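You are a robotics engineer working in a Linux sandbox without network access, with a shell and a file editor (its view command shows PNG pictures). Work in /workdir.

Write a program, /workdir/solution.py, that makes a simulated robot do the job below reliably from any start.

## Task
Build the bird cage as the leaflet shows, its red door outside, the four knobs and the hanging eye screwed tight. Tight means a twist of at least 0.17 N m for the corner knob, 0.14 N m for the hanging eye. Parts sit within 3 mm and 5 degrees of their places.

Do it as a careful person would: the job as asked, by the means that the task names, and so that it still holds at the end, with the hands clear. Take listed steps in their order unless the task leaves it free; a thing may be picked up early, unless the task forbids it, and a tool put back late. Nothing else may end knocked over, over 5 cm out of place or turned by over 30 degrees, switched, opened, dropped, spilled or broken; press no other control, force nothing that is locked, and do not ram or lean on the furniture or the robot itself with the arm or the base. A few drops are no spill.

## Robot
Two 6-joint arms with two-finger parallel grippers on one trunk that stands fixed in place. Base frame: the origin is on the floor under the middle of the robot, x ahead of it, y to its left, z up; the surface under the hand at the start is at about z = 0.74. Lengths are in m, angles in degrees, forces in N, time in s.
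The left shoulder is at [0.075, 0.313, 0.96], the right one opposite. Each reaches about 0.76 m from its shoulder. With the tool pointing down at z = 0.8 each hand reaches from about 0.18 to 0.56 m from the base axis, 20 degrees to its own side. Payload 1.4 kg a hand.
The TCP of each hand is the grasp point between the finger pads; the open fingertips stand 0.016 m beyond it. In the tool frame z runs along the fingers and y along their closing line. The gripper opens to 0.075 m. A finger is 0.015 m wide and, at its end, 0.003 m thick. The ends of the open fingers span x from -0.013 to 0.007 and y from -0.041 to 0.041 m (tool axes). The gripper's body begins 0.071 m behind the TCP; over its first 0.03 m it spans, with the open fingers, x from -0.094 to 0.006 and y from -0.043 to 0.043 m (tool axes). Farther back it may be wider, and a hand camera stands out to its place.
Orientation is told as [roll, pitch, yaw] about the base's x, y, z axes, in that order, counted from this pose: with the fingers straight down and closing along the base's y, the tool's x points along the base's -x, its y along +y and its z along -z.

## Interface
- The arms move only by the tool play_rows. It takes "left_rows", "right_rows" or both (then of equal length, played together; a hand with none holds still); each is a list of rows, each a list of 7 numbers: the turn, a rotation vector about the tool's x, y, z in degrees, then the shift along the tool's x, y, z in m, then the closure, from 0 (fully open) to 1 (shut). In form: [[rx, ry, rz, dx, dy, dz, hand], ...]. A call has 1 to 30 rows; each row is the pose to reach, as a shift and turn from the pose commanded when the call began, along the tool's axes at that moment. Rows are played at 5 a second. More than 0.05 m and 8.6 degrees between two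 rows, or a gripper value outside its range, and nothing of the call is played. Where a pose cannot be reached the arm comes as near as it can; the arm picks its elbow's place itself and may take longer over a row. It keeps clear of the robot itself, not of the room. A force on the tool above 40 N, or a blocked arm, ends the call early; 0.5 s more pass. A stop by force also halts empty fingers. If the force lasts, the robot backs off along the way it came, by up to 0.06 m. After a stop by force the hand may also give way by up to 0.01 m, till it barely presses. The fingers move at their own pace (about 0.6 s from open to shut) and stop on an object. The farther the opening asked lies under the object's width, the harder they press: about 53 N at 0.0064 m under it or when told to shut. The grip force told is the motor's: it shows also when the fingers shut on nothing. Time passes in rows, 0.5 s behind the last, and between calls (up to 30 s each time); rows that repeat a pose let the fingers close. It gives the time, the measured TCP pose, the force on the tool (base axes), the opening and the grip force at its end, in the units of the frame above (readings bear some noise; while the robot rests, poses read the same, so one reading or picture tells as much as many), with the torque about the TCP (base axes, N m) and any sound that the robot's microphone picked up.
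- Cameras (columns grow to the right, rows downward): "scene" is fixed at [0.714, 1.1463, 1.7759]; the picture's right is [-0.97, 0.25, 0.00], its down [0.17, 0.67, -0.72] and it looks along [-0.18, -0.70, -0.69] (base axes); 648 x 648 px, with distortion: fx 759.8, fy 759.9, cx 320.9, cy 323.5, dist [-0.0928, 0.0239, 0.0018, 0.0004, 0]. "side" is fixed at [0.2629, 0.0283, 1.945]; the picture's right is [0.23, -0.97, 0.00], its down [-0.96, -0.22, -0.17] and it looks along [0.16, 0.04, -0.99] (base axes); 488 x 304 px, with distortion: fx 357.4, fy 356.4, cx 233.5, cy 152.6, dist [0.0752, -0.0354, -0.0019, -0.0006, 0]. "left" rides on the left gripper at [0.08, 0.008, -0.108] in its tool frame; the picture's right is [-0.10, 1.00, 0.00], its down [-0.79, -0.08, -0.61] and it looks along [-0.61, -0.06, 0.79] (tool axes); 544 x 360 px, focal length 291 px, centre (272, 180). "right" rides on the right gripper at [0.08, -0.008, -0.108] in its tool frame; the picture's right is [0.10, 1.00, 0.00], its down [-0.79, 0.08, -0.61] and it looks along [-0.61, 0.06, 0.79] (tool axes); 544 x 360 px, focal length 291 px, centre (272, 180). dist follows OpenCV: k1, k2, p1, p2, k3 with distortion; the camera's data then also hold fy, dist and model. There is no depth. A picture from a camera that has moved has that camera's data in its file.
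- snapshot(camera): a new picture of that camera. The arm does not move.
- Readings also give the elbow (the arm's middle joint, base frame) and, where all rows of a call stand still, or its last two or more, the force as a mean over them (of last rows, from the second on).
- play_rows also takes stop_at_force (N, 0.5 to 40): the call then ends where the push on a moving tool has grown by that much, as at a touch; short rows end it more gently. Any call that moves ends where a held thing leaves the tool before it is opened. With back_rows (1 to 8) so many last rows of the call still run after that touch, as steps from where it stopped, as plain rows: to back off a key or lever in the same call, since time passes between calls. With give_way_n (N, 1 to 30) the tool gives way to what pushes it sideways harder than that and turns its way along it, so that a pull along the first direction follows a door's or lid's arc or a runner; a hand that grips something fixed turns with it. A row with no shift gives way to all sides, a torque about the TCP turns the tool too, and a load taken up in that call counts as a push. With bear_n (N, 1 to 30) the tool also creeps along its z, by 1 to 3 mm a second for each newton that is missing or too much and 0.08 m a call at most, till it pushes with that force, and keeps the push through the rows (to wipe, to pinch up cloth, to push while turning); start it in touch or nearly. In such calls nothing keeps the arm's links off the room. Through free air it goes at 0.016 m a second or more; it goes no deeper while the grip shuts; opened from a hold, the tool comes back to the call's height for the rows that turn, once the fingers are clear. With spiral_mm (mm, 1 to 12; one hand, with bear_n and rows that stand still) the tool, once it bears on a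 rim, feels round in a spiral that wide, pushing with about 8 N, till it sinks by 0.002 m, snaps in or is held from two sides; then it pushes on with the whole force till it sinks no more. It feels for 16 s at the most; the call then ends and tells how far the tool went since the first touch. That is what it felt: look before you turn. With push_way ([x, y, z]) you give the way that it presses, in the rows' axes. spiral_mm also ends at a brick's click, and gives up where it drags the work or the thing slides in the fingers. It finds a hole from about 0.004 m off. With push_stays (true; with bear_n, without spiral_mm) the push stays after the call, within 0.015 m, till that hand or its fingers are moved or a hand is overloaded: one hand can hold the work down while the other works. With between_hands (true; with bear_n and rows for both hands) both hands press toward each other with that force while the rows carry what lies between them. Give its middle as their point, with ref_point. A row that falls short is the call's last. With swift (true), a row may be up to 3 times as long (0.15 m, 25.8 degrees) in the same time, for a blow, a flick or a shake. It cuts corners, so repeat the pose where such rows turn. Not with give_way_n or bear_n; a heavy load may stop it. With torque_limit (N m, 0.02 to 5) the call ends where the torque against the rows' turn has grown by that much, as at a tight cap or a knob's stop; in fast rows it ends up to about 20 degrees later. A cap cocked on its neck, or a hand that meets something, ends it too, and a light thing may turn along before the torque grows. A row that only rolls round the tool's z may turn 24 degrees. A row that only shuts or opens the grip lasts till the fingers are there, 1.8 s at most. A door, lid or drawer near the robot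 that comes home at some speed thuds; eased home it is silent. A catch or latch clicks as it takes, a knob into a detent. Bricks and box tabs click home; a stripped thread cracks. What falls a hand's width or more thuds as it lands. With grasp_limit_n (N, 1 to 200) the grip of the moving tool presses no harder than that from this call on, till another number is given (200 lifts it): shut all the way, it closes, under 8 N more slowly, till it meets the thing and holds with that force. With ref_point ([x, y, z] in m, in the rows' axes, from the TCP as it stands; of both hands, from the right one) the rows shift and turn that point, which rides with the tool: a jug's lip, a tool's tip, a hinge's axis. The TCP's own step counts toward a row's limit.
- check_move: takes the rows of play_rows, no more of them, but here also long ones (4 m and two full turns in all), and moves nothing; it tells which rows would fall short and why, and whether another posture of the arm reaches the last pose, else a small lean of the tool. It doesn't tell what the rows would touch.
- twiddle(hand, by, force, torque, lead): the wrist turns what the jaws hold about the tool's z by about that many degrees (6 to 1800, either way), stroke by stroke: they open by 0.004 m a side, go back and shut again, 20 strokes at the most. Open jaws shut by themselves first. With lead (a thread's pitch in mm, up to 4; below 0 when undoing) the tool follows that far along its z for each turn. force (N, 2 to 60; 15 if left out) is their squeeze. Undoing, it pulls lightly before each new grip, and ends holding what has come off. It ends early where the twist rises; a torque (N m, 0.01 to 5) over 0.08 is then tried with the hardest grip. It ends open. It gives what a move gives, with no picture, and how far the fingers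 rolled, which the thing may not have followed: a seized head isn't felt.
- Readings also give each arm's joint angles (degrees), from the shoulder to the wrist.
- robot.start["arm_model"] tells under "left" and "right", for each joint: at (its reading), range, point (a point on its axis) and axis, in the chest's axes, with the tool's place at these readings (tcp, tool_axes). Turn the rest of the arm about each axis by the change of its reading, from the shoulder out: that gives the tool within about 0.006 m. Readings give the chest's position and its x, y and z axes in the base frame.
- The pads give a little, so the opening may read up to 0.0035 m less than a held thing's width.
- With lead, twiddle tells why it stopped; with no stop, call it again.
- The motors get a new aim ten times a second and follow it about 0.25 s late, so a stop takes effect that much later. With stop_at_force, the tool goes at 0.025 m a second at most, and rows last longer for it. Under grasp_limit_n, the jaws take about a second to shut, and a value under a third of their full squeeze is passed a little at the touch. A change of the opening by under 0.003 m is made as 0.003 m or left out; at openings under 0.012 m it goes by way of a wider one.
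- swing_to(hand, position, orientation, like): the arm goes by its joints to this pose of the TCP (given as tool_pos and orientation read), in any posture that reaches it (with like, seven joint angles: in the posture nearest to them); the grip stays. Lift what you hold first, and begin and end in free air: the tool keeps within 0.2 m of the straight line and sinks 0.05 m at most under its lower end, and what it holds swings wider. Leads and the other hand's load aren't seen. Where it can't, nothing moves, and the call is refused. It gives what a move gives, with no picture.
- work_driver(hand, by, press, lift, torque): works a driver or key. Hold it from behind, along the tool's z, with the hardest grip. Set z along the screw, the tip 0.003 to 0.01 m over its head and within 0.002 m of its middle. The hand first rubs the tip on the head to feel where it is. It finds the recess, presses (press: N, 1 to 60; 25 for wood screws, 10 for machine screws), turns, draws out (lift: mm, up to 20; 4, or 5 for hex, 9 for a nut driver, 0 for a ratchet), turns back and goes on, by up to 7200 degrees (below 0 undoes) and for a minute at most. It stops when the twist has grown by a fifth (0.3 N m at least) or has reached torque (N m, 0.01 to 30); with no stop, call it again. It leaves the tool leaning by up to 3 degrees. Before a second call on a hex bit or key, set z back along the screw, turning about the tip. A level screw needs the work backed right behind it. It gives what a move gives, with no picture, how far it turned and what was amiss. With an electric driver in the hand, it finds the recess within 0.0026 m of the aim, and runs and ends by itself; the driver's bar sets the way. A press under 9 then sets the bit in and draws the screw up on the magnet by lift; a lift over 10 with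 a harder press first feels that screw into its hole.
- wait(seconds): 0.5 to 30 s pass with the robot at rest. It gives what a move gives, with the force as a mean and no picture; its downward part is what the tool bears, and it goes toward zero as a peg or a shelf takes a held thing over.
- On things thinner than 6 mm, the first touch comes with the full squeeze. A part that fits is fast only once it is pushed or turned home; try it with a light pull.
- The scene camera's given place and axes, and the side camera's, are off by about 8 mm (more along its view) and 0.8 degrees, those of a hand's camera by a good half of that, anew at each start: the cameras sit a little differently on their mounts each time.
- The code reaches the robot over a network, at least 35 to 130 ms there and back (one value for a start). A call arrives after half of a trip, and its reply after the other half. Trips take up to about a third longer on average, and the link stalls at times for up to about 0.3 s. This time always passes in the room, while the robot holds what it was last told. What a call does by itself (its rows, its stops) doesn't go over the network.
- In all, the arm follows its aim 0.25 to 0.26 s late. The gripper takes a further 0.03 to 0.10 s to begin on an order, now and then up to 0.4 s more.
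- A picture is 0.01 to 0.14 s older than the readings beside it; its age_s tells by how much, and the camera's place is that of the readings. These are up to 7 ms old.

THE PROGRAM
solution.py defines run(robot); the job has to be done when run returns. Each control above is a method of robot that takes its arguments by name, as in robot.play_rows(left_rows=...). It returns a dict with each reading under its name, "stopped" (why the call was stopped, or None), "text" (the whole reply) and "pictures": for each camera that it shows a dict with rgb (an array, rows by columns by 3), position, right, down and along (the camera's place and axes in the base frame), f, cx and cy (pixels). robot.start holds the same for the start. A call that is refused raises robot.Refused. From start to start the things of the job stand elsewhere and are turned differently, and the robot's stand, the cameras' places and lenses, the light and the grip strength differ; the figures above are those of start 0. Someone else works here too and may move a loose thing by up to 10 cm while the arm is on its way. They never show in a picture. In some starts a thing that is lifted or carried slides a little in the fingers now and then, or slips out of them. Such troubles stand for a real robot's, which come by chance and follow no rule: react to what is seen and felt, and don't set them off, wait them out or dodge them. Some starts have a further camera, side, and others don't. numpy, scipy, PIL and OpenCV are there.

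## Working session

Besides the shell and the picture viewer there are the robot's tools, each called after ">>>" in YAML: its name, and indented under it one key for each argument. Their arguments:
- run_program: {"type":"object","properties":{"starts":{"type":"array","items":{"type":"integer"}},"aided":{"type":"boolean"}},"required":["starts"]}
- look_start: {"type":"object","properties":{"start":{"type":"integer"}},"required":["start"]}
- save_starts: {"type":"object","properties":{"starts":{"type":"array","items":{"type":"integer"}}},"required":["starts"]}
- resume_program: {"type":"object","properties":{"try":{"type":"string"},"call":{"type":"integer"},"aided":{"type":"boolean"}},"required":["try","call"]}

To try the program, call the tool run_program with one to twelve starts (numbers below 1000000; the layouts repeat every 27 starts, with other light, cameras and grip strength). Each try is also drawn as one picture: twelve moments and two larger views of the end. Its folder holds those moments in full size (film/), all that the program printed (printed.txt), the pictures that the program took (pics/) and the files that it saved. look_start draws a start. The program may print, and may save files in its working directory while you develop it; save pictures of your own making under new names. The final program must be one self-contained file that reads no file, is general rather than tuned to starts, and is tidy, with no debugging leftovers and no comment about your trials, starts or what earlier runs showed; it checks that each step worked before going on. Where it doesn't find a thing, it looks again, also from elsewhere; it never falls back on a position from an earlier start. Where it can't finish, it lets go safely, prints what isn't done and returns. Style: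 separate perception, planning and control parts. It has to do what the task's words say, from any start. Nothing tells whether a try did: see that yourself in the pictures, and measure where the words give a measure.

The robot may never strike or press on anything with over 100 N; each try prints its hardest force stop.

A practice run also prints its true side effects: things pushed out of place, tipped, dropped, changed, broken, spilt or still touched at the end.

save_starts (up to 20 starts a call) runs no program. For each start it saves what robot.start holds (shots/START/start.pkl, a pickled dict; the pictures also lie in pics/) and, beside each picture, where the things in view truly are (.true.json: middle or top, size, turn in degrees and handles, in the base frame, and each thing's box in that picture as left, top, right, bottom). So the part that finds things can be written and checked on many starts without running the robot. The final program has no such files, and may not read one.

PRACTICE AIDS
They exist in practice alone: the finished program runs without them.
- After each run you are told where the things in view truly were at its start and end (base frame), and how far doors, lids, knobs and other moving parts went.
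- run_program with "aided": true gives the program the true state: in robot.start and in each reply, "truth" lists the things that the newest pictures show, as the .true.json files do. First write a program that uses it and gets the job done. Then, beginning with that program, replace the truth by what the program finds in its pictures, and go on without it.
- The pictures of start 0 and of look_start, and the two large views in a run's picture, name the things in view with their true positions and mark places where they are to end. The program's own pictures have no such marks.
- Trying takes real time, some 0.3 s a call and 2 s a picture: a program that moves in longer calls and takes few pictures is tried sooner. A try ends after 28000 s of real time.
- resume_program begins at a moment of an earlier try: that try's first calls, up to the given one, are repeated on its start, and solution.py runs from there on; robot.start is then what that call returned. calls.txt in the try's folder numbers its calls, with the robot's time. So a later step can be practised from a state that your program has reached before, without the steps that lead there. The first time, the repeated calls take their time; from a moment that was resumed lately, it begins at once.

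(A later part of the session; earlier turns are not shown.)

```bash
cd /workdir; wc src/*.py; ls dev; cat dev/build.sh; cat dev/harness.py; cat dev/x1.py dev/xfull.py
```

```text
   138    554   3647 src/a_geom.py
   142   1136   8625 src/b_shape.py
   138   1097   7413 src/c_arm.py
   323   2505  19700 src/d_see.py
   255   2017  13719 src/e_kit.py
   358   2116  18546 src/f_world.py
   189   1342  11407 src/g_find.py
   382   2647  22524 src/h_plan.py
   137    780   7247 src/i_ctrl.py
   244   1239  12648 src/j_job.py
   182   1083   9774 src/k_fit.py
    91    535   5063 src/l_job.py
  2579  17051 140313 total
L
__pycache__
am1.py
am2.py
am3.py
am4.py
ba.py
build.sh
built.py
cage.py
cal.py
cal2.py
cal3.py
cal4.py
col.py
e1.py
e2.py
e3.py
e4.py
e5.py
e6.py
e7.py
env.py
explib.py
fake.py
fing.py
fing2.py
fr.py
fr2.py
harness.py
kin0.py
kit0.py
lib2.py
mont.py
ov.py
routes.py
st.py
t.py
t2.py
tmp_find.py
x1.py
x10.py
x2.py
x3.py
x4.py
x5.py
x6.py
x7.py
x8.py
x9.py
xfull.py
#!/bin/bash
# usage: build.sh experiment.py  -> dev solution.py
cd /workdir; cat src/*.py > dev/cage.py
(echo "import sys,os; os.environ['OMP_NUM_THREADS']='1'; os.environ['OPENBLAS_NUM_THREADS']='1'; sys.path.insert(0,'/workdir/dev')"; echo "import harness; from harness import *"; cat dev/$1) > solution.py
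cd dev; python -c "import cage"
"""dev harness: logs calls and pictures, checkpoints the worker's state"""
import pickle,time,os,io,cv2,numpy as np,traceback
import cage
from cage import *
np.set_printoptions(precision=2,suppress=True,linewidth=220)
class Pk(pickle.Pickler):
    def persistent_id(s,o):
        if isinstance(o,Kind): return [k for k,v in KINDS.items() if v is o][0]
        if isinstance(o,Bot): return 'robot'
class Un(pickle.Unpickler):
    def persistent_load(s,k): return s.robot if k=='robot' else KINDS[k]
def dump(o,f):
    with open(f,'wb') as h: Pk(h).dump(o)
def undump(f,robot=None):
    u=Un(open(f,'rb')); u.robot=robot; return u.load()
def overlay(w,pic,k=1,only=None,cam=None):
    th=w.known(); im=(255*(pic.rgb/255.)**.8).astype('uint8'); im[pic.sight<50]=im[pic.sight<50]*(.85,.85,1)
    im=cv2.resize(im,None,fx=k,fy=k,interpolation=cv2.INTER_CUBIC)
    idx=[i for i,t in enumerate(th) if only is None or t.name in only]
    if idx:
      M=Marks(pic,[(t.kind.shape,inv(pic.place)@w.apparent(pic,t).pose()) for t in th],idx)
      if len(M.pixel):
        M.search(3,2); ok=(M.fits/(1+M.offsets**2)**2).max(1)
        for p,n,o in zip(M.pixel,M.normal,ok):
          q=(p+.5)*k-.5; t=n[::-1]*(1,-1)*k*.6
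          cv2.line(im,tuple(((q-t)*16).astype(int)),tuple(((q+t)*16).astype(int)),(0,255,255) if o>.2 else (255,0,255),1,cv2.LINE_AA,4)
    return im
class Bot:
    def __init__(s,robot,n=0): s.r=robot; s.start=robot.start; s.Refused=robot.Refused; s.n=n; s.f=open('trace.txt','w'); s.clock=0; s.t0=time.time(); s.truth=robot.start.get('truth')
    def __getattr__(s,name):
        def call(**k):
            s.n+=1
            try: r=getattr(s.r,name)(**k)
            except s.Refused as e: log('REFUSED',name,str(e)[:300]); raise
            s.last=r; s.clock=r.get('clock',s.clock); s.truth=r.get('truth') or s.truth
            if r.get('stopped'): log('STOPPED',r['stopped'][:200])
            for key in r:
                if 'reach' in key or 'sound' in key or 'heard' in key: log('NOTE',key,str(r[key])[:200])
            s.f.write(f"#{s.n} {name} { {a:(len(b) if 'rows' in a else b) for a,b in k.items()} }\n{r.get('text','') if name!='snapshot' else ''}\n"); s.f.flush()
            return r
        return call
RAW=True; BOT=None; LOG=None
def log(*a):
    print(f'[{BOT.n}]',*a,file=LOG,flush=True)
def mm(g): return '['+' '.join(f'{v:.1f}' for v in g[:3]*1e3)+' | '+' '.join(f'{v:.1f}' for v in g[3:]/DEG)+']'
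def begin(robot,n=0,states=False):
    global BOT,LOG
    BOT=Bot(robot,n); LOG=open('log.txt','w'); os.makedirs('ov',exist_ok=True); os.makedirs('ck',exist_ok=True); cage.log=log; cage.mm=mm; cage.checkpoint=checkpoint; cage.lag=lag; cage.show=show; cage.tru=tru
    old=World.observe
    def observe(self,picture,only=None):
        if states:
            dump((self,dict(rgb=picture.rgb,f=picture.f,centre=picture.centre,name=picture.name,sight=picture.sight.astype('f2')),only),f'ov/{BOT.n:04d}.pkl')
        r=old(self,picture,only)
        cv2.imwrite(f'ov/{BOT.n:04d}_{picture.name}.jpg',overlay(self,picture)[...,::-1],[1,92])
        if RAW: cv2.imwrite(f'ov/{BOT.n:04d}_{picture.name}.png',picture.rgb[...,::-1])
        print(f'    see {BOT.n} {picture.name}',' '.join(f"{t.name.replace(' ','')}:{v:.2f}" for t,v in r.items()),file=LOG,flush=True)
        return r
    World.observe=observe
    def init(self,*a):
        Exception.__init__(self,*a); import inspect
        w=next((f.frame.f_locals['self'] for f in inspect.stack(0) if isinstance(f.frame.f_locals.get('self'),Worker)),None)
        if w: dump(w,f'ck/T{BOT.n}.pkl')
    Trouble.__init__=init
    return BOT
def checkpoint(w,tag=''):
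    dump(w,f'ck/{BOT.n}.pkl'); log('CHECKPOINT',tag,f'{BOT.clock:.0f}s {time.time()-BOT.t0:.0f}r')
def restore(robot,run,n,**k):
    b=begin(robot,n,**k); w=undump(f'/workdir/runs/{run}/ck/{n}.pkl',b)
    if not hasattr(w.world,'guises'): w.world.guises={h:Frame(w.world.belief,w.world.room,np.eye(4),ON_TABLE) for h in HANDS}
    if not hasattr(w.planner,'reserved'): w.planner.reserved=[]
    if not hasattr(w.rig,'anchored'): w.rig.anchored={h:False for h in HANDS}
    return w
def show(legs):
    if not legs: return 'NONE'
    o=[]
    for h,s in legs:
        T=s.pose@h.grasp.tool; o.append(f"{h.hand[0]}{(h.grasp.centre*1e3).round().astype(int).tolist()}p{math.degrees(math.acos(-T[2,2])):.0f}>{s.kind}".replace(' ',''))
    return ' '.join(o)

def lag(hand,aims,reading,headings,tool,held):
    with open('lag.pkl','ab') as f: pickle.dump(dict(n=BOT.n,hand=hand,aims=aims,reading=reading,heading=headings[-1],weight=tool.arm.weight(tool.joints()),held=held and held.name,com=held and apply(held.local,held.kind.middle),q=tool.joints()),f)
NAMES={'cage base':'base','cage floor insert':'tray','short cage panel':'short','long cage panel':'long','doorway cage panel':'doorway','corner post':'post','perch':'perch','seed cup':'cup','cage roof':'roof','cage door':'door'}
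TRUE={}
def tru(w,thing):
    """estimate and truth of a thing's middle in the base's frame (mm), with tilt and yaw"""
    t=BOT.truth
    if not t: return ''
    t=t['things'] if isinstance(t,dict) else t
    for o in t:
        if NAMES.get(o['name'])=='base': TRUE['base']=o
    b=TRUE.get('base'); kind=thing.name.split()[0]
    c=[o for o in t if NAMES.get(o['name'])==kind]
    if not b or not c: return 'TRUTH?'
    o=min(c,key=lambda o:np.linalg.norm(o['centre']-thing.middle()))
    B=w.things['base'].pose(); yb=b['yaw']*DEG; yb+=round(wrap(yaw_of(B)-yb)/math.pi)*math.pi
    rel=rot_z(-yb)@(np.array(o['centre'])-b['centre'])+(0,0,.098)
    L=inv(B)@thing.pose(); est=apply(L,thing.kind.middle)
    per=2*math.pi/len(thing.kind.twins)
    return f"ERR {np.round((est-rel)*1e3,1)} tilt e{tilt_of(L)/DEG:.1f} t{o['tilt']} yaw e{wrap(yaw_of(L),math.pi/2)/DEG:.1f} t{wrap(o['yaw']*DEG-yb,math.pi/2)/DEG:.0f} true {np.round(rel*1e3,1)}"
def run(robot):
    w=Builder(begin(robot))
    try: w.survey(robot.start); checkpoint(w,'survey')
    except Exception: log(traceback.format_exc())
def run(robot):
    w=Builder(begin(robot,states=False))
    try: w.build(robot.start); log('DONE')
    except Exception: log(traceback.format_exc())
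```

```bash
cd /workdir; cat src/a_geom.py src/b_shape.py
```

```text
"""Builds the bird cage with two arms.

Parts of the program: geometry (frames, the kit's shapes, the arms), perception (edge fitting of
those shapes in pictures), planning (reach and clearance), control (moves and visual servoing)
and the job's steps.  Lengths are in m; angles are in radians unless a name says otherwise.
"""
import collections
import contextlib
import functools
import itertools
import math

import cv2
import numpy as np
from scipy.sparse import csgraph
from scipy.spatial.distance import cdist
from scipy.spatial.transform import Rotation

# ---------------------------------------------------------------------------- geometry: frames

MM = 0.001
DEG = math.pi / 180
TABLE_Z = 0.74
EX, EY, EZ = np.eye(3)
HANDS = ("left", "right")


def unit(v):
    return np.asarray(v, float) / (np.linalg.norm(v) + 1e-12)


def rot_x(a):
    c, s = math.cos(a), math.sin(a)
    return np.array([[1, 0, 0], [0, c, -s], [0, s, c]])


def rot_y(a):
    c, s = math.cos(a), math.sin(a)
    return np.array([[c, 0, s], [0, 1, 0], [-s, 0, c]])


def rot_z(a):
    c, s = math.cos(a), math.sin(a)
    return np.array([[c, -s, 0], [s, c, 0], [0, 0, 1]])


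def skew(v):
    return np.array([[0, -v[2], v[1]], [v[2], 0, -v[0]], [-v[1], v[0], 0]])


def rot(vector):
    return cv2.Rodrigues(np.asarray(vector, float).reshape(3, 1))[0]


def rotvec(R):
    w = 0.5 * np.array([R[2, 1] - R[1, 2], R[0, 2] - R[2, 0], R[1, 0] - R[0, 1]])
    s, c = math.sqrt(w @ w), 0.5 * (R[0, 0] + R[1, 1] + R[2, 2] - 1)
    if s < 1e-4:
        return w if c > 0 else Rotation.from_matrix(R).as_rotvec()
    return w * (math.atan2(s, c) / s)


def pose(p=(0, 0, 0), R=None):
    T = np.eye(4)
    T[:3, 3] = p
    if R is not None:
        T[:3, :3] = R
    return T


def flat_pose(x, y, yaw, z=TABLE_Z):
    return pose((x, y, z), rot_z(yaw))


def inv(T):
    return pose(-T[:3, :3].T @ T[:3, 3], T[:3, :3].T)


def apply(T, points):
    return np.asarray(points, float) @ T[:3, :3].T + T[:3, 3]


def shifted(T, offset):
    """The pose moved by an offset given in the outer frame."""
    return pose(T[:3, 3] + offset, T[:3, :3])


def turned(T, R, about):
    """The pose turned by R about a point, both given in the outer frame."""
    return pose(about + R @ (T[:3, 3] - about), R @ T[:3, :3])


def nudge(T, d):
    """The pose changed by d: a shift and a turn about its own origin, in the outer frame."""
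    return pose(T[:3, 3] + d[:3], rot(d[3:]) @ T[:3, :3])


def gap(T, U):
    """The d for which nudge(U, d) is T."""
    return np.concatenate([T[:3, 3] - U[:3, 3], rotvec(T[:3, :3] @ U[:3, :3].T)])


def lever(arm):
    """Carries a small shift and turn to a point that lies an arm's length away."""
    return np.block([[np.eye(3), -skew(arm)], [np.zeros((3, 3)), np.eye(3)]])


def twice(R):
    """Turns the shift and the turn of a small motion alike."""
    return np.kron(np.eye(2), R)


def spread(shift, turn):
    """The covariance of a pose, from its deviations in mm and in degrees."""
    return np.diag(np.concatenate([np.broadcast_to(shift, 3) * MM, np.broadcast_to(turn, 3) * DEG]) ** 2)


def yaw_of(T):
    return math.atan2(T[1, 0], T[0, 0])


def tilt_of(T):
    return math.acos(np.clip(T[2, 2], -1, 1))


def wrap(a, period=2 * math.pi):
    return (a + period / 2) % period - period / 2


def align(a, b):
    """The least turn that takes direction a to direction b."""
    a, b = unit(a), unit(b)
    axis = np.cross(a, b)
    s = np.linalg.norm(axis)
    if s < 1e-9:
        return np.eye(3) if a @ b > 0 else rot(math.pi * unit(np.cross(a, EX if abs(a[0]) < 0.9 else EY)))
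    return rot(axis / s * math.atan2(s, a @ b))


# ---------------------------------------------------------------------------- geometry: shapes

BOX, TUBE, BALL = 0, 1, 2
UNKNOWN, TABLE, WOOD, DARK, PINE, CANE, BRASS, GREEN, YELLOW, RED, BLACK, PAPER, HOLE = range(13)
CORNERS = np.array(list(itertools.product((-1.0, 1.0), repeat=3)))


class Shape:
    """A rigid thing made of boxes, tubes and balls, given in mm, with the edges that a camera sees."""

    def __init__(self):
        self.solids, self.lines, self.rounds = [], [], []

    def box(self, x, y, z, material, R=None, edges=True, bevel=0.5):
        lo, hi = np.sort(np.array([x, y, z], float) * MM, axis=1).T
        R = np.eye(3) if R is None else R
        centre, half = R @ (lo + hi) / 2, (hi - lo) / 2
        for axis, s, t in itertools.product(range(3) if edges else (), (-1, 1), (-1, 1)):
            n1, n2 = s * R[:, (axis + 1) % 3], t * R[:, (axis + 2) % 3]
            mid = centre + n1 * half[(axis + 1) % 3] + n2 * half[(axis + 2) % 3]
            run = R[:, axis] * half[axis]
            self.lines.append((mid - run, mid + run, n1, n2, len(self.solids)))
        self.solids.append((BOX, R, centre, half, 0.0, material, bevel * MM))
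        return self

    def tube(self, a, b, radius, material, bore=0.0, rims=True, edges=True):
        a, b = np.array(a, float) * MM, np.array(b, float) * MM
        radius, bore, R = radius * MM, bore * MM, align(EZ, b - a)
        count = 12 if radius < 0.007 else 24
        circles = [(radius, 1)] + ([(bore, -1)] if bore else [])
        for (end, up), (r, out) in itertools.product(((a, -1), (b, 1)) if rims and edges else (), circles):
            for angle in np.arange(count) * 2 * math.pi / count:
                radial = R @ (math.cos(angle), math.sin(angle), 0)
                run = np.cross(R[:, 2], radial) * r * math.pi / count
                mid = end + radial * r * (1 - (math.pi / count) ** 2 / 6)
                self.lines.append((mid - run, mid + run, up * R[:, 2], out * radial, len(self.solids)))
        if edges:
            self.rounds.append(len(self.solids))
        half = np.array([radius, radius, np.linalg.norm(b - a) / 2])
        self.solids.append((TUBE, R, (a + b) / 2, half, bore, material, 0.0))
        return self

    def ball(self, centre, radius, material):
        self.rounds.append(len(self.solids))
        self.solids.append((BALL, np.eye(3), np.array(centre, float) * MM, np.full(3, radius * MM), 0.0, material, 0.0))
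        return self

    def include(self, other, T):
        """Adds the solids of another shape that stands at the pose T."""
        first, R = len(self.solids), T[:3, :3]
        self.solids += [(kind, R @ axes, apply(T, centre), *rest) for kind, axes, centre, *rest in other.solids]
        self.lines += [(apply(T, a), apply(T, b), R @ n1, R @ n2, first + solid) for a, b, n1, n2, solid in other.lines]
        self.rounds += [first + solid for solid in other.rounds]
        return self

    def done(self):
        self.kind, self.R, self.centre, self.half, self.bore, self.material, self.bevel = map(np.array, zip(*self.solids))
        self.corners = self.centre[:, None] + np.einsum("nij,nkj->nki", self.R, CORNERS * self.half[:, None])
        self.lo, self.hi = self.corners.min((0, 1)), self.corners.max((0, 1))
        self.axes = self.R.transpose(1, 2, 0).reshape(3, -1)
        self.origin = np.einsum("nji,nj->in", self.R, self.centre)
        lines = [np.array(column) for column in zip(*self.lines)] or [np.zeros((0, 3))] * 4 + [np.zeros(0, int)]
        self.line_a, self.line_b, self.line_n1, self.line_n2, self.line_solid = lines
        rounds = np.array(self.rounds, int)
        self.tubes, self.balls = rounds[self.kind[rounds] == TUBE], rounds[self.kind[rounds] == BALL]
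        return self

    def distance(self, points):
        """How far points are from the nearest solid; negative inside."""
        x, y, z = ((points @ self.axes).reshape(len(points), 3, -1) - self.origin).transpose(1, 0, 2)
        boxes, radius = self.kind == BOX, np.sqrt(x * x + y * y + z * z * (self.kind == BALL))
        ring = np.maximum(radius - self.half[:, 0], np.where(self.bore > 0, self.bore, -1) - radius)
        x, y = np.where(boxes, np.abs(x) - self.half[:, 0], ring), np.where(boxes, np.abs(y) - self.half[:, 1], -1)
        z = np.where(self.kind == BALL, -1, np.abs(z) - self.half[:, 2])
        outside = np.sqrt(np.maximum(x, 0) ** 2 + np.maximum(y, 0) ** 2 + np.maximum(z, 0) ** 2)
        return (outside + np.minimum(np.maximum(np.maximum(x, y), z), 0)).min(1)

    def skin(self, count, rng):
        """Points spread evenly over the surface, their normals and materials, and the area of each."""
        a, b, c = self.half.T
        faces = np.where((self.kind == BOX)[:, None], 8 * np.stack([b * c, a * c, a * b], 1),
                         math.pi * np.stack([4 * a * c, 4 * self.bore * c, 2 * (a * a - self.bore ** 2)], 1))
        faces[self.kind == BALL, 1:] = 0
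        steps = (np.arange(count) + 0.5) / count * faces.sum()
        solid, face = np.divmod(np.searchsorted(np.cumsum(faces), steps), 3)
        half, bore, kind = self.half[solid], self.bore[solid], self.kind[solid]
        normal = np.eye(3)[face] * rng.choice((-1, 1), (count, 1))
        point = np.where(normal != 0, normal, rng.uniform(-1, 1, (count, 3))) * half
        angle = np.arange(count) * 2.39996
        radial = np.stack([np.cos(angle), np.sin(angle), np.zeros(count)], 1)
        radius = np.choose(face, (half[:, 0], bore, np.sqrt(rng.uniform(bore ** 2, half[:, 0] ** 2))))
        tube, ball = kind == TUBE, kind == BALL
        point[tube, :2] = (radial * radius[:, None])[tube, :2]
        normal[tube & (face < 2)] = (radial * (1 - 2 * face[:, None]))[tube & (face < 2)]
        height = point[ball, 2:] / half[ball, 2:]
        normal[ball] = radial[ball] * np.sqrt(1 - height ** 2) + height * EZ
        point[ball] = normal[ball] * half[ball]
        point, normal = (np.einsum("nij,nj->ni", self.R[solid], v) for v in (point, normal))
        point += self.centre[solid]
        bare = self.distance(point + 0.5 * MM * normal) > 0.2 * MM
        return point[bare], normal[bare], self.material[solid][bare], faces.sum() / count

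    def cover(self, size):
        """Balls of about that size that together enclose the shape."""
        counts = np.ceil((self.hi - self.lo) / size).astype(int)
        cell = (self.hi - self.lo) / counts
        centres = self.lo + cell * (np.array(list(np.ndindex(*counts))) + 0.5)
        radius = np.linalg.norm(cell) / 2
        centres = centres[self.distance(centres) < 0.9 * radius]
        return np.column_stack([centres, np.full(len(centres), 0.9 * radius)])

    def outline(self, eye):
        """Edges and outlines seen from a point: their ends, solids, whether they face it, and what rounding takes off them."""
        view = eye - (self.line_a + self.line_b) / 2
        first, second = ((view * normal).sum(1, keepdims=True) for normal in (self.line_n1, self.line_n2))
        facing = ((first > 0) | (second > 0))[:, 0]
        grazing = (np.abs(second) * self.line_n1 + np.abs(first) * self.line_n2) / np.hypot(first, second)
        inset = self.bevel[self.line_solid, None] * (first * second < 0) * (grazing - self.line_n1 - self.line_n2)
        A, B, solid = [self.line_a], [self.line_b], [self.line_solid]
        if len(self.tubes):
            axis, centre, half = self.R[self.tubes, :, 2], self.centre[self.tubes], self.half[self.tubes]
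            out = eye - centre
            out -= axis * (out * axis).sum(1, keepdims=True)
            distance = np.linalg.norm(out, axis=1, keepdims=True) + 1e-9
            cos = np.minimum(half[:, :1] / distance, 1)
            for side in (-1, 1):
                mid = centre + half[:, :1] * (cos * out + side * np.sqrt(1 - cos ** 2) * np.cross(axis, out)) / distance
                A.append(mid - axis * half[:, 2:])
                B.append(mid + axis * half[:, 2:])
                solid.append(self.tubes)
        for i in self.balls:
            R, angles = align(EZ, eye - self.centre[i]), np.arange(12) * math.pi / 6
            radial = np.outer(np.cos(angles), R[:, 0]) + np.outer(np.sin(angles), R[:, 1])
            mid, run = self.centre[i] + radial * self.half[i, 0], np.cross(R[:, 2], radial) * self.half[i, 0] / 4
            A.append(mid - run)
            B.append(mid + run)
            solid.append(np.full(12, i))
        solid = np.concatenate(solid)
        more = len(solid) - len(facing)
        return np.vstack(A), np.vstack(B), solid, np.append(facing, np.ones(more, bool)), np.vstack([inset, np.zeros((more, 3))])
```

```bash
cd /workdir; cat src/e_kit.py
```

```text
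# ---------------------------------------------------------------------------- geometry: the kit

PAIR = (-1, 1)
QUADRANTS = tuple(itertools.product(PAIR, PAIR))


def base_shape():
    shape = Shape().box((-115, 115), (-85, 85), (2.5, 15), WOOD, bevel=2.5).box((-105, 105), (-75, 75), (0, 2.5), WOOD, edges=False)
    for k in PAIR:
        shape.box((-89.7, 89.7), (60 * k, 80.2 * k), (15, 23.4), WOOD, bevel=1.5)
        shape.box((89.7 * k, 110 * k), (-59.7, 59.7), (15, 23.4), WOOD, bevel=1.5)
    for k, j in QUADRANTS:
        shape.tube((100 * k, 70 * j, 15), (100 * k, 70 * j, 196), 2.1, BRASS, rims=False)
    return shape


def tray_shape():
    shape = Shape().box((-85.8, 85.8), (-55.8, 55.8), (0, 4.5), GREEN)
    for k in PAIR:
        shape.box((-89, 89), (55.8 * k, 59 * k), (0, 16.4), GREEN).box((85.8 * k, 89 * k), (-55.8, 55.8), (0, 16.4), GREEN)
        shape.tube((28 * k, 22 * k, 4.5), (28 * k, 22 * k, 26), 9.7, GREEN, 6.6)
        shape.tube((60 * k, -31 * k, 4.5), (60 * k, -31 * k, 11.1), 20.1, GREEN, 16.9)
    return shape


def cup_shape():
    return Shape().tube((0, 0, 0), (0, 0, 30), 16, YELLOW, 13.7).tube((0, 0, 0), (0, 0, 2), 13.7, YELLOW, edges=False)


def perch_shape():
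    return Shape().tube((0, 0, 0), (0, 0, 73), 5, CANE).tube((-30, 0, 73), (30, 0, 73), 6, CANE)


def post_shape():
    shape = Shape().box((-6.5, 6.5), (-6.5, 6.5), (0, 160), DARK)
    for k, j in QUADRANTS:
        shape.box((3.3 * k, 10 * k), (3.3 * j, 10 * j), (0, 160), DARK, bevel=1.5)
    return shape


def bar_places(count):
    return (np.arange(count) - (count - 1) / 2) * 12.06


def panel_shape(half, bars, gateway=0.0):
    shape, inner = Shape(), half - 8.3
    for k in PAIR:
        shape.box((inner * k, half * k), (-3, 3), (0, 151.4), WOOD)
    for z in ((0, 11.3), (74.5, 79.7), (138, 151.4)):
        shape.box((-inner, inner), (-3, 3), z, WOOD)
    for x in bar_places(bars):
        shape.tube((x, 0, 79.7 if abs(x) < gateway else 11.3), (x, 0, 138), 1.3, CANE, rims=False, edges=False)
    return shape


def doorway_shape():
    shape = panel_shape(93, 13, 30).box((-27.2, 27.2), (-11.3, -3), (1, 11.2), WOOD)
    for k in PAIR:
        shape.box((22.3 * k, 30.7 * k), (-3, 3), (11.3, 74.5), WOOD)
        shape.box((27.2 * k, 32 * k), (-8.9, -3), (1, 61), WOOD).box((22 * k, 32 * k), (-11.3, -8.9), (1, 61), WOOD)
    return shape


def door_shape():
    shape = Shape().box((-19, 19), (-2.1, 2.1), (0, 8.2), RED).box((-19, 19), (-2.1, 2.1), (50, 66), RED)
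    for k in PAIR:
        shape.box((19 * k, 26 * k), (-2.1, 2.1), (0, 66), RED)
    for x in (-9.5, 0, 9.5):
        shape.tube((x, 0, 8.2), (x, 0, 50), 1.3, CANE, rims=False)
    return shape.box((-6.8, 6.8), (-22, -2.1), (52, 65), RED)


def roof_shape():
    shape = Shape().box((-51.3, 51.3), (-7.5, 7.5), (36.6, 53), WOOD).tube((0, 0, 53), (0, 0, 63), 2.1, BRASS, rims=False)
    for k in PAIR:
        shape.box((-115, 115), (58 * k, 85 * k), (0, 7.3), WOOD).box((88 * k, 115 * k), (-58, 58), (0, 7.3), WOOD)
        for share in np.linspace(-1, 1, 13):
            shape.tube((81 * share, 60 * k, 7), (48 * share, 6 * k, 38), 1.4, CANE, rims=False, edges=False)
        for share in np.linspace(-1, 1, 8):
            shape.tube((90 * k, 48 * share, 7), (50 * k, 5 * share, 38), 1.4, CANE, rims=False, edges=False)
    for k, j in QUADRANTS:
        shape.tube((100 * k, 70 * j, 7.3), (100 * k, 70 * j, 7.35), 3.1, HOLE)
    return shape


def knob_shape():
    shape = Shape().tube((0, 0, 0), (0, 0, 15.2), 12, DARK).tube((0, 0, 15.2), (0, 0, 17.7), 9, DARK, edges=False)
    return shape.tube((0, 0, 17.7), (0, 0, 24), 4.5, DARK, edges=False).ball((0, 0, 24.5), 5.6, DARK)


def eye_shape():
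    shape = Shape().tube((0, 0, 0), (0, 0, 9.5), 10, BRASS).tube((0, 0, 9.5), (0, 0, 12.5), 6.5, BRASS, edges=False)
    angles = np.arange(17) * math.pi / 8
    ring = np.stack([14.3 * np.sin(angles), 0 * angles, 28.3 + 14.3 * np.cos(angles)], 1)
    for a, b in zip(ring, ring[1:]):
        shape.tube(a, b, 2.1, BRASS, rims=False)
    return shape


def rack_shape():
    """The rack, seen from the long panel's slot."""
    shape = Shape().box((-290.6, 30), (-110.3, 185.8), (0, 8), PINE)
    for (x, half), (k, j) in itertools.product(((0, 93), (-60, 93), (-120, 63), (-180, 63)), QUADRANTS):
        shape.box((x + 3.7 * j, x + 10.5 * j), ((half - 9.5) * k, (half + 2) * k), (8, 48), PINE)
    for x in (-120, -200):
        shape.tube((x, 148, 8), (x, 148, 24.3), 12.2, PINE, 6.4)
    for y in (85, 28.3, -28.3, -85):
        shape.tube((-250, y, 8), (-250, y, 48), 2, BRASS, edges=False)
    for y in (124.5, 157.7):
        shape.box((-11, 5), (y - 5, y + 5), (8, 26), PINE, edges=False)
    return shape


def table_shape():
    return Shape().box((-350, 350), (-600, 600), (-25, 0), TABLE)


def leaflet_shape():
    return Shape().box((0, 306), (-211, 211), (-1, 0), PAPER, rot_y(-60 * DEG))


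def pinch(centre, across, width, cost=0.0, force=53, gaps=(30, 12), flat=True, depths=(0, 5, 10)):
    """A place to hold a part (mm): where the pads meet it, their closing line, the gaps to come in with, how far beyond the TCP."""
    return np.array(centre, float) * MM, unit(across), width * MM, cost, force, np.array(gaps) * MM, flat, np.array(depths) * MM


def around(count):
    return [(math.cos(a), math.sin(a), 0) for a in np.arange(count) * math.pi / count]


def panel_pinches(half, bars):
    rails = [pinch((x, 0, 144), EY, 6, abs(x) / 60, gaps=(24, 14)) for x in np.linspace(12 - half, half - 12, 7)]
    stiles = [pinch(((half - 5) * k, 0, z), EY, 6, 1.5, gaps=(24, 14)) for k in PAIR for z in (130, 77)]
    span = 3 if bars % 2 else 4
    return rails + stiles + [pinch((0, 0, z), EX, 12.06 * (span - 1) + 2.6, 2.0, 30, (5,), False) for z in (122, 104)]


class Grasp:
    """The tool's pose in a part's frame, with the pinch that it makes."""

    def __init__(self, tool, hold, opening, cost):
        self.tool, self.opening, self.cost = tool, min(opening, FULL_OPENING), cost
        self.centre, self.across, self.width, _, self.force, _, self.flat, *_ = self.hold = hold


Hold = collections.namedtuple("Hold", "hand grasp")


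class Kind:
    """A sort of part: its shape, its symmetry, the ways it can lie, the ways to hold it and the strokes to screw it by."""

    def __init__(self, shape, folds=1, ups=(EZ,), stands=0, pinches=(), swings=()):
        self.shape, self.pinches, self.swings = shape.done(), pinches, swings
        self.twins = [pose(R=rot_z(2 * math.pi * k / folds)) for k in range(folds)]
        self.middle = (shape.lo + shape.hi) / 2
        self.radius = np.linalg.norm(shape.hi - shape.lo) / 2
        self.points, self.normals, self.materials, self.area = shape.skin(1500, np.random.default_rng(0))
        self.rests = [self.resting(align(up, EZ)) for up in ups]
        self.stands = self.rests[:stands]

    def resting(self, R):
        """The pose in which the part, turned by R, lies on the plane z = 0 with its middle over the origin."""
        return pose(-(R @ self.middle) * (1, 1, 0) - (self.points @ R[2]).min() * EZ, R)

    def balls(self):
        return self.shape.cover(min(0.015, self.radius / 2.5))

    def grasps(self):
        """Every pinch from every side from which the hand gets at it without touching the part."""
        hand, found = Kinematics("left"), []
        for hold in self.pinches:
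            centre, across, width, cost, _, gaps, _, depths = hold
            palm = hand.balls[hand.link == 6]
            balls = np.vstack([hand.fingers(width + gaps[-1]), hand.fingers(width + 0.004), palm + (0, 0, 0, 0.004),
                               palm * (1, -1, 1, 1) + (0, 0, 0, 0.004)])
            for angle, flip, depth in itertools.product(np.arange(24) * 15 * DEG, PAIR, depths):
                tool = pose(centre, align(EY, across * flip) @ rot_y(angle)) @ pose(-depth * EZ)
                if (self.shape.distance(apply(tool, balls[:, :3])) > balls[:, 3]).all():
                    found += [Grasp(tool, hold, width + slack, cost + 30 * abs(depth - 0.003) + 25 * (gaps[0] - slack))
                              for slack in gaps]
        return found

    def nearest_twin(self, T, other):
        """Of the poses that look the same as T, the one that is turned least from another."""
        return max((T @ twin for twin in self.twins), key=lambda U: np.trace(U[:3, :3].T @ other[:3, :3]))


FLAT = (EY, -EY)
KINDS = {
    "table": Kind(table_shape()),
    "leaflet": Kind(leaflet_shape()),
    "rack": Kind(rack_shape()),
    "base": Kind(base_shape(), 2, stands=1, pinches=[
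        pinch((100 * k, 70 * j, z), across, 4, 2 * (1 - abs(unit((100 * k, 70 * j, 0)) @ across)), flat=False, gaps=(26,))
        for k, j in QUADRANTS for z in (70, 110) for across in around(8)]),
    "tray": Kind(tray_shape(), 2, stands=1, pinches=[
        pinch((28 * k, 22 * k, 19), across, 19.4, flat=False, gaps=(22,)) for k in PAIR for across in around(12)]),
    "cup": Kind(cup_shape(), 24, (EZ, EX, -EZ), 1, [pinch((0, 0, 21), across, 32, 0, 18, (26, 12), False)
                                                   for across in around(12)]),
    "perch": Kind(perch_shape(), 2, (EZ, *FLAT), pinches=[
        pinch((0, 0, 73), EY, 12, gaps=(24, 12)), pinch((0, 0, 73), EX, 60, 0.3, gaps=(15,))] + [
        pinch((0, 0, 52), across, 10, 0.6, flat=False, gaps=(24, 12)) for across in around(6)]),
    "post": Kind(post_shape(), 4, (EZ, EX), pinches=[
        pinch((0, 0, z), across, 20, abs(z - 125) / 100, gaps=(26, 14)) for z in (80, 105, 125, 145) for across in (EX, EY)] + [
        pinch((0, 0, z), (1, k, 0), 28.3, 0.5 + abs(z - 125) / 100, flat=False, gaps=(22, 12)) for z in (80, 105, 125, 145) for k in PAIR]),
    "short": Kind(panel_shape(63, 8), 2, (EZ, EY), pinches=panel_pinches(63, 8)),
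    "long": Kind(panel_shape(93, 13), 2, (EZ, EY), pinches=panel_pinches(93, 13)),
    "doorway": Kind(doorway_shape(), 1, (EZ, EY, (0, -1, 0.1)), pinches=panel_pinches(93, 13)),
    "door": Kind(door_shape(), 1, ((0, math.sin(69 * DEG), math.cos(69 * DEG)), -EY), 1, [
        pinch((0, -14, 59), EX, 14, gaps=(22, 12))] + [pinch((0, 0, z), EX, 52, 0.4, 35, (20, 12)) for z in (14, 33, 56)] + [
        pinch((x, 0, z), EY, 4, 0.8, gaps=(20,)) for x, z in ((0, 5), (-21, 33), (21, 33), (-18, 58), (18, 58))]),
    "roof": Kind(roof_shape(), 2, stands=1, pinches=[pinch((x, 0, 47), EY, 15, abs(x) / 60, gaps=(20,)) for x in (-24, 0, 24)] + [
        pinch((0, 0, 60.5), across, 4.8, 2.0, flat=False, gaps=(20,)) for across in around(6)]),
    "knob": Kind(knob_shape(), 24, (EZ, EX), 2, [
        pinch((0, 0, 9), across, 23.6, flat=False, gaps=(22, 13, 7), depths=(7, 10.5)) for across in around(12)], range(30, 181, 10)),
    "eye": Kind(eye_shape(), 2, (EZ, (0, 1, -0.2)), 2, [
        pinch((0, 0, 28.3), EY, 4.2, gaps=(42, 22), depths=(0,)),
        pinch((0, 0, 28.3), EX, 32.8, 1.5, flat=False, gaps=(22, 12), depths=(0, 5))] + [
        pinch((0, 0, 5), across, 20, 0.3, flat=False, gaps=(22, 13, 7), depths=(7, 10.5)) for across in around(12)], (90, 180)),
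}


def slot(x, y, z, yaw=0):
    return flat_pose(x * MM, y * MM, yaw * DEG, z * MM)


# Where the rack keeps its parts.
SLOTS = {"long": slot(0, 0, 8, -90), "doorway": slot(-60, 0, 8, -90), "short 1": slot(-180, 0, 8, -90), "short 2": slot(-120, 0, 8, -90),
         "perch 1": slot(-200, 148, 8, -90), "perch 2": slot(-120, 148, 8, -90), "post 1": slot(-250, -85, 8),
         "post 2": slot(-250, -28.3, 8), "post 3": slot(-250, 28.3, 8), "post 4": slot(-250, 85, 8)}
SHELF = [slot(-150, 0, 51, yaw) @ pose(R=rot_x(-90 * DEG)) @ pose(-0.075 * EZ) for yaw in (0, 180)]
FULL_RACK = Kind(functools.reduce(lambda shape, name: shape.include(KINDS[name.split()[0]].shape, SLOTS[name]), SLOTS, rack_shape()))
# Where the parts belong: in the base's frame, with the doorway on its -y side; the door in the doorway's frame.
SEATS = {"tray": [slot(0, 0, 15)], "cup": [slot(60 * k, -31 * k, 19) for k in PAIR],
         "perch": [slot(28 * k, 22 * k, 19, 90) for k in PAIR], "post": [slot(100 * k, 70 * j, 15) for k, j in QUADRANTS],
         "short": [slot(100 * k, 0, 23, 90) for k in PAIR], "long": [slot(0, 70, 23)], "doorway": [slot(0, -70, 23)],
         "door": [slot(0, -5.9, 11.2)], "roof": [slot(0, 0, 175)], "eye": [slot(0, 0, 228)],
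         "knob": [slot(100 * k, 70 * j, 182.3) for k, j in QUADRANTS]}
# A part's way into its seat: the heights above it where its guide and its thread begin, and the side that it comes from.
Way = collections.namedtuple("Way", "mouth thread aside", defaults=(0.0, np.zeros(3)))
WAYS = {"tray": Way(0.0084), "cup": Way(0.0071), "perch": Way(0.022), "post": Way(0.181), "short": Way(0.152), "long": Way(0.152),
        "doorway": Way(0.152), "door": Way(0.0498, aside=-0.015 * EY), "roof": Way(0.021), "knob": Way(0.0137, 0.0065),
        "eye": Way(0.010, 0.006)}
TWISTS, PITCH = {"knob": 0.17, "eye": 0.14}, 0.001
CAGE, CAGE_YAW = Shape().box((-115, 115), (-85, 85), (0, 200), WOOD).done(), -110 * DEG
# The table's block with the walls behind it, in the table's frame; the robot's stand; all that may stand on the table.
SURROUNDS = (Shape().box((-350, 350), (-600, 600), (-700, -25), TABLE).box((350, 450), (-900, 900), (-700, 900), TABLE)
             .box((-900, 450), (-700, -600), (-700, 900), TABLE).done())
STAND = (Shape().box((-130, 153), (-460, 460), (0, 852), BLACK).tube((-50, 0, 0), (-50, 0, 1900), 50, BLACK)
         .tube((60, 300, 0), (60, 300, 895), 50, BLACK).tube((60, -300, 0), (60, -300, 895), 50, BLACK).done())
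UNSEEN = Shape().box((240, 1000), (-900, 900), (0, 945), TABLE).box((700, 1000), (-900, 900), (0, 1030), TABLE).done()
```

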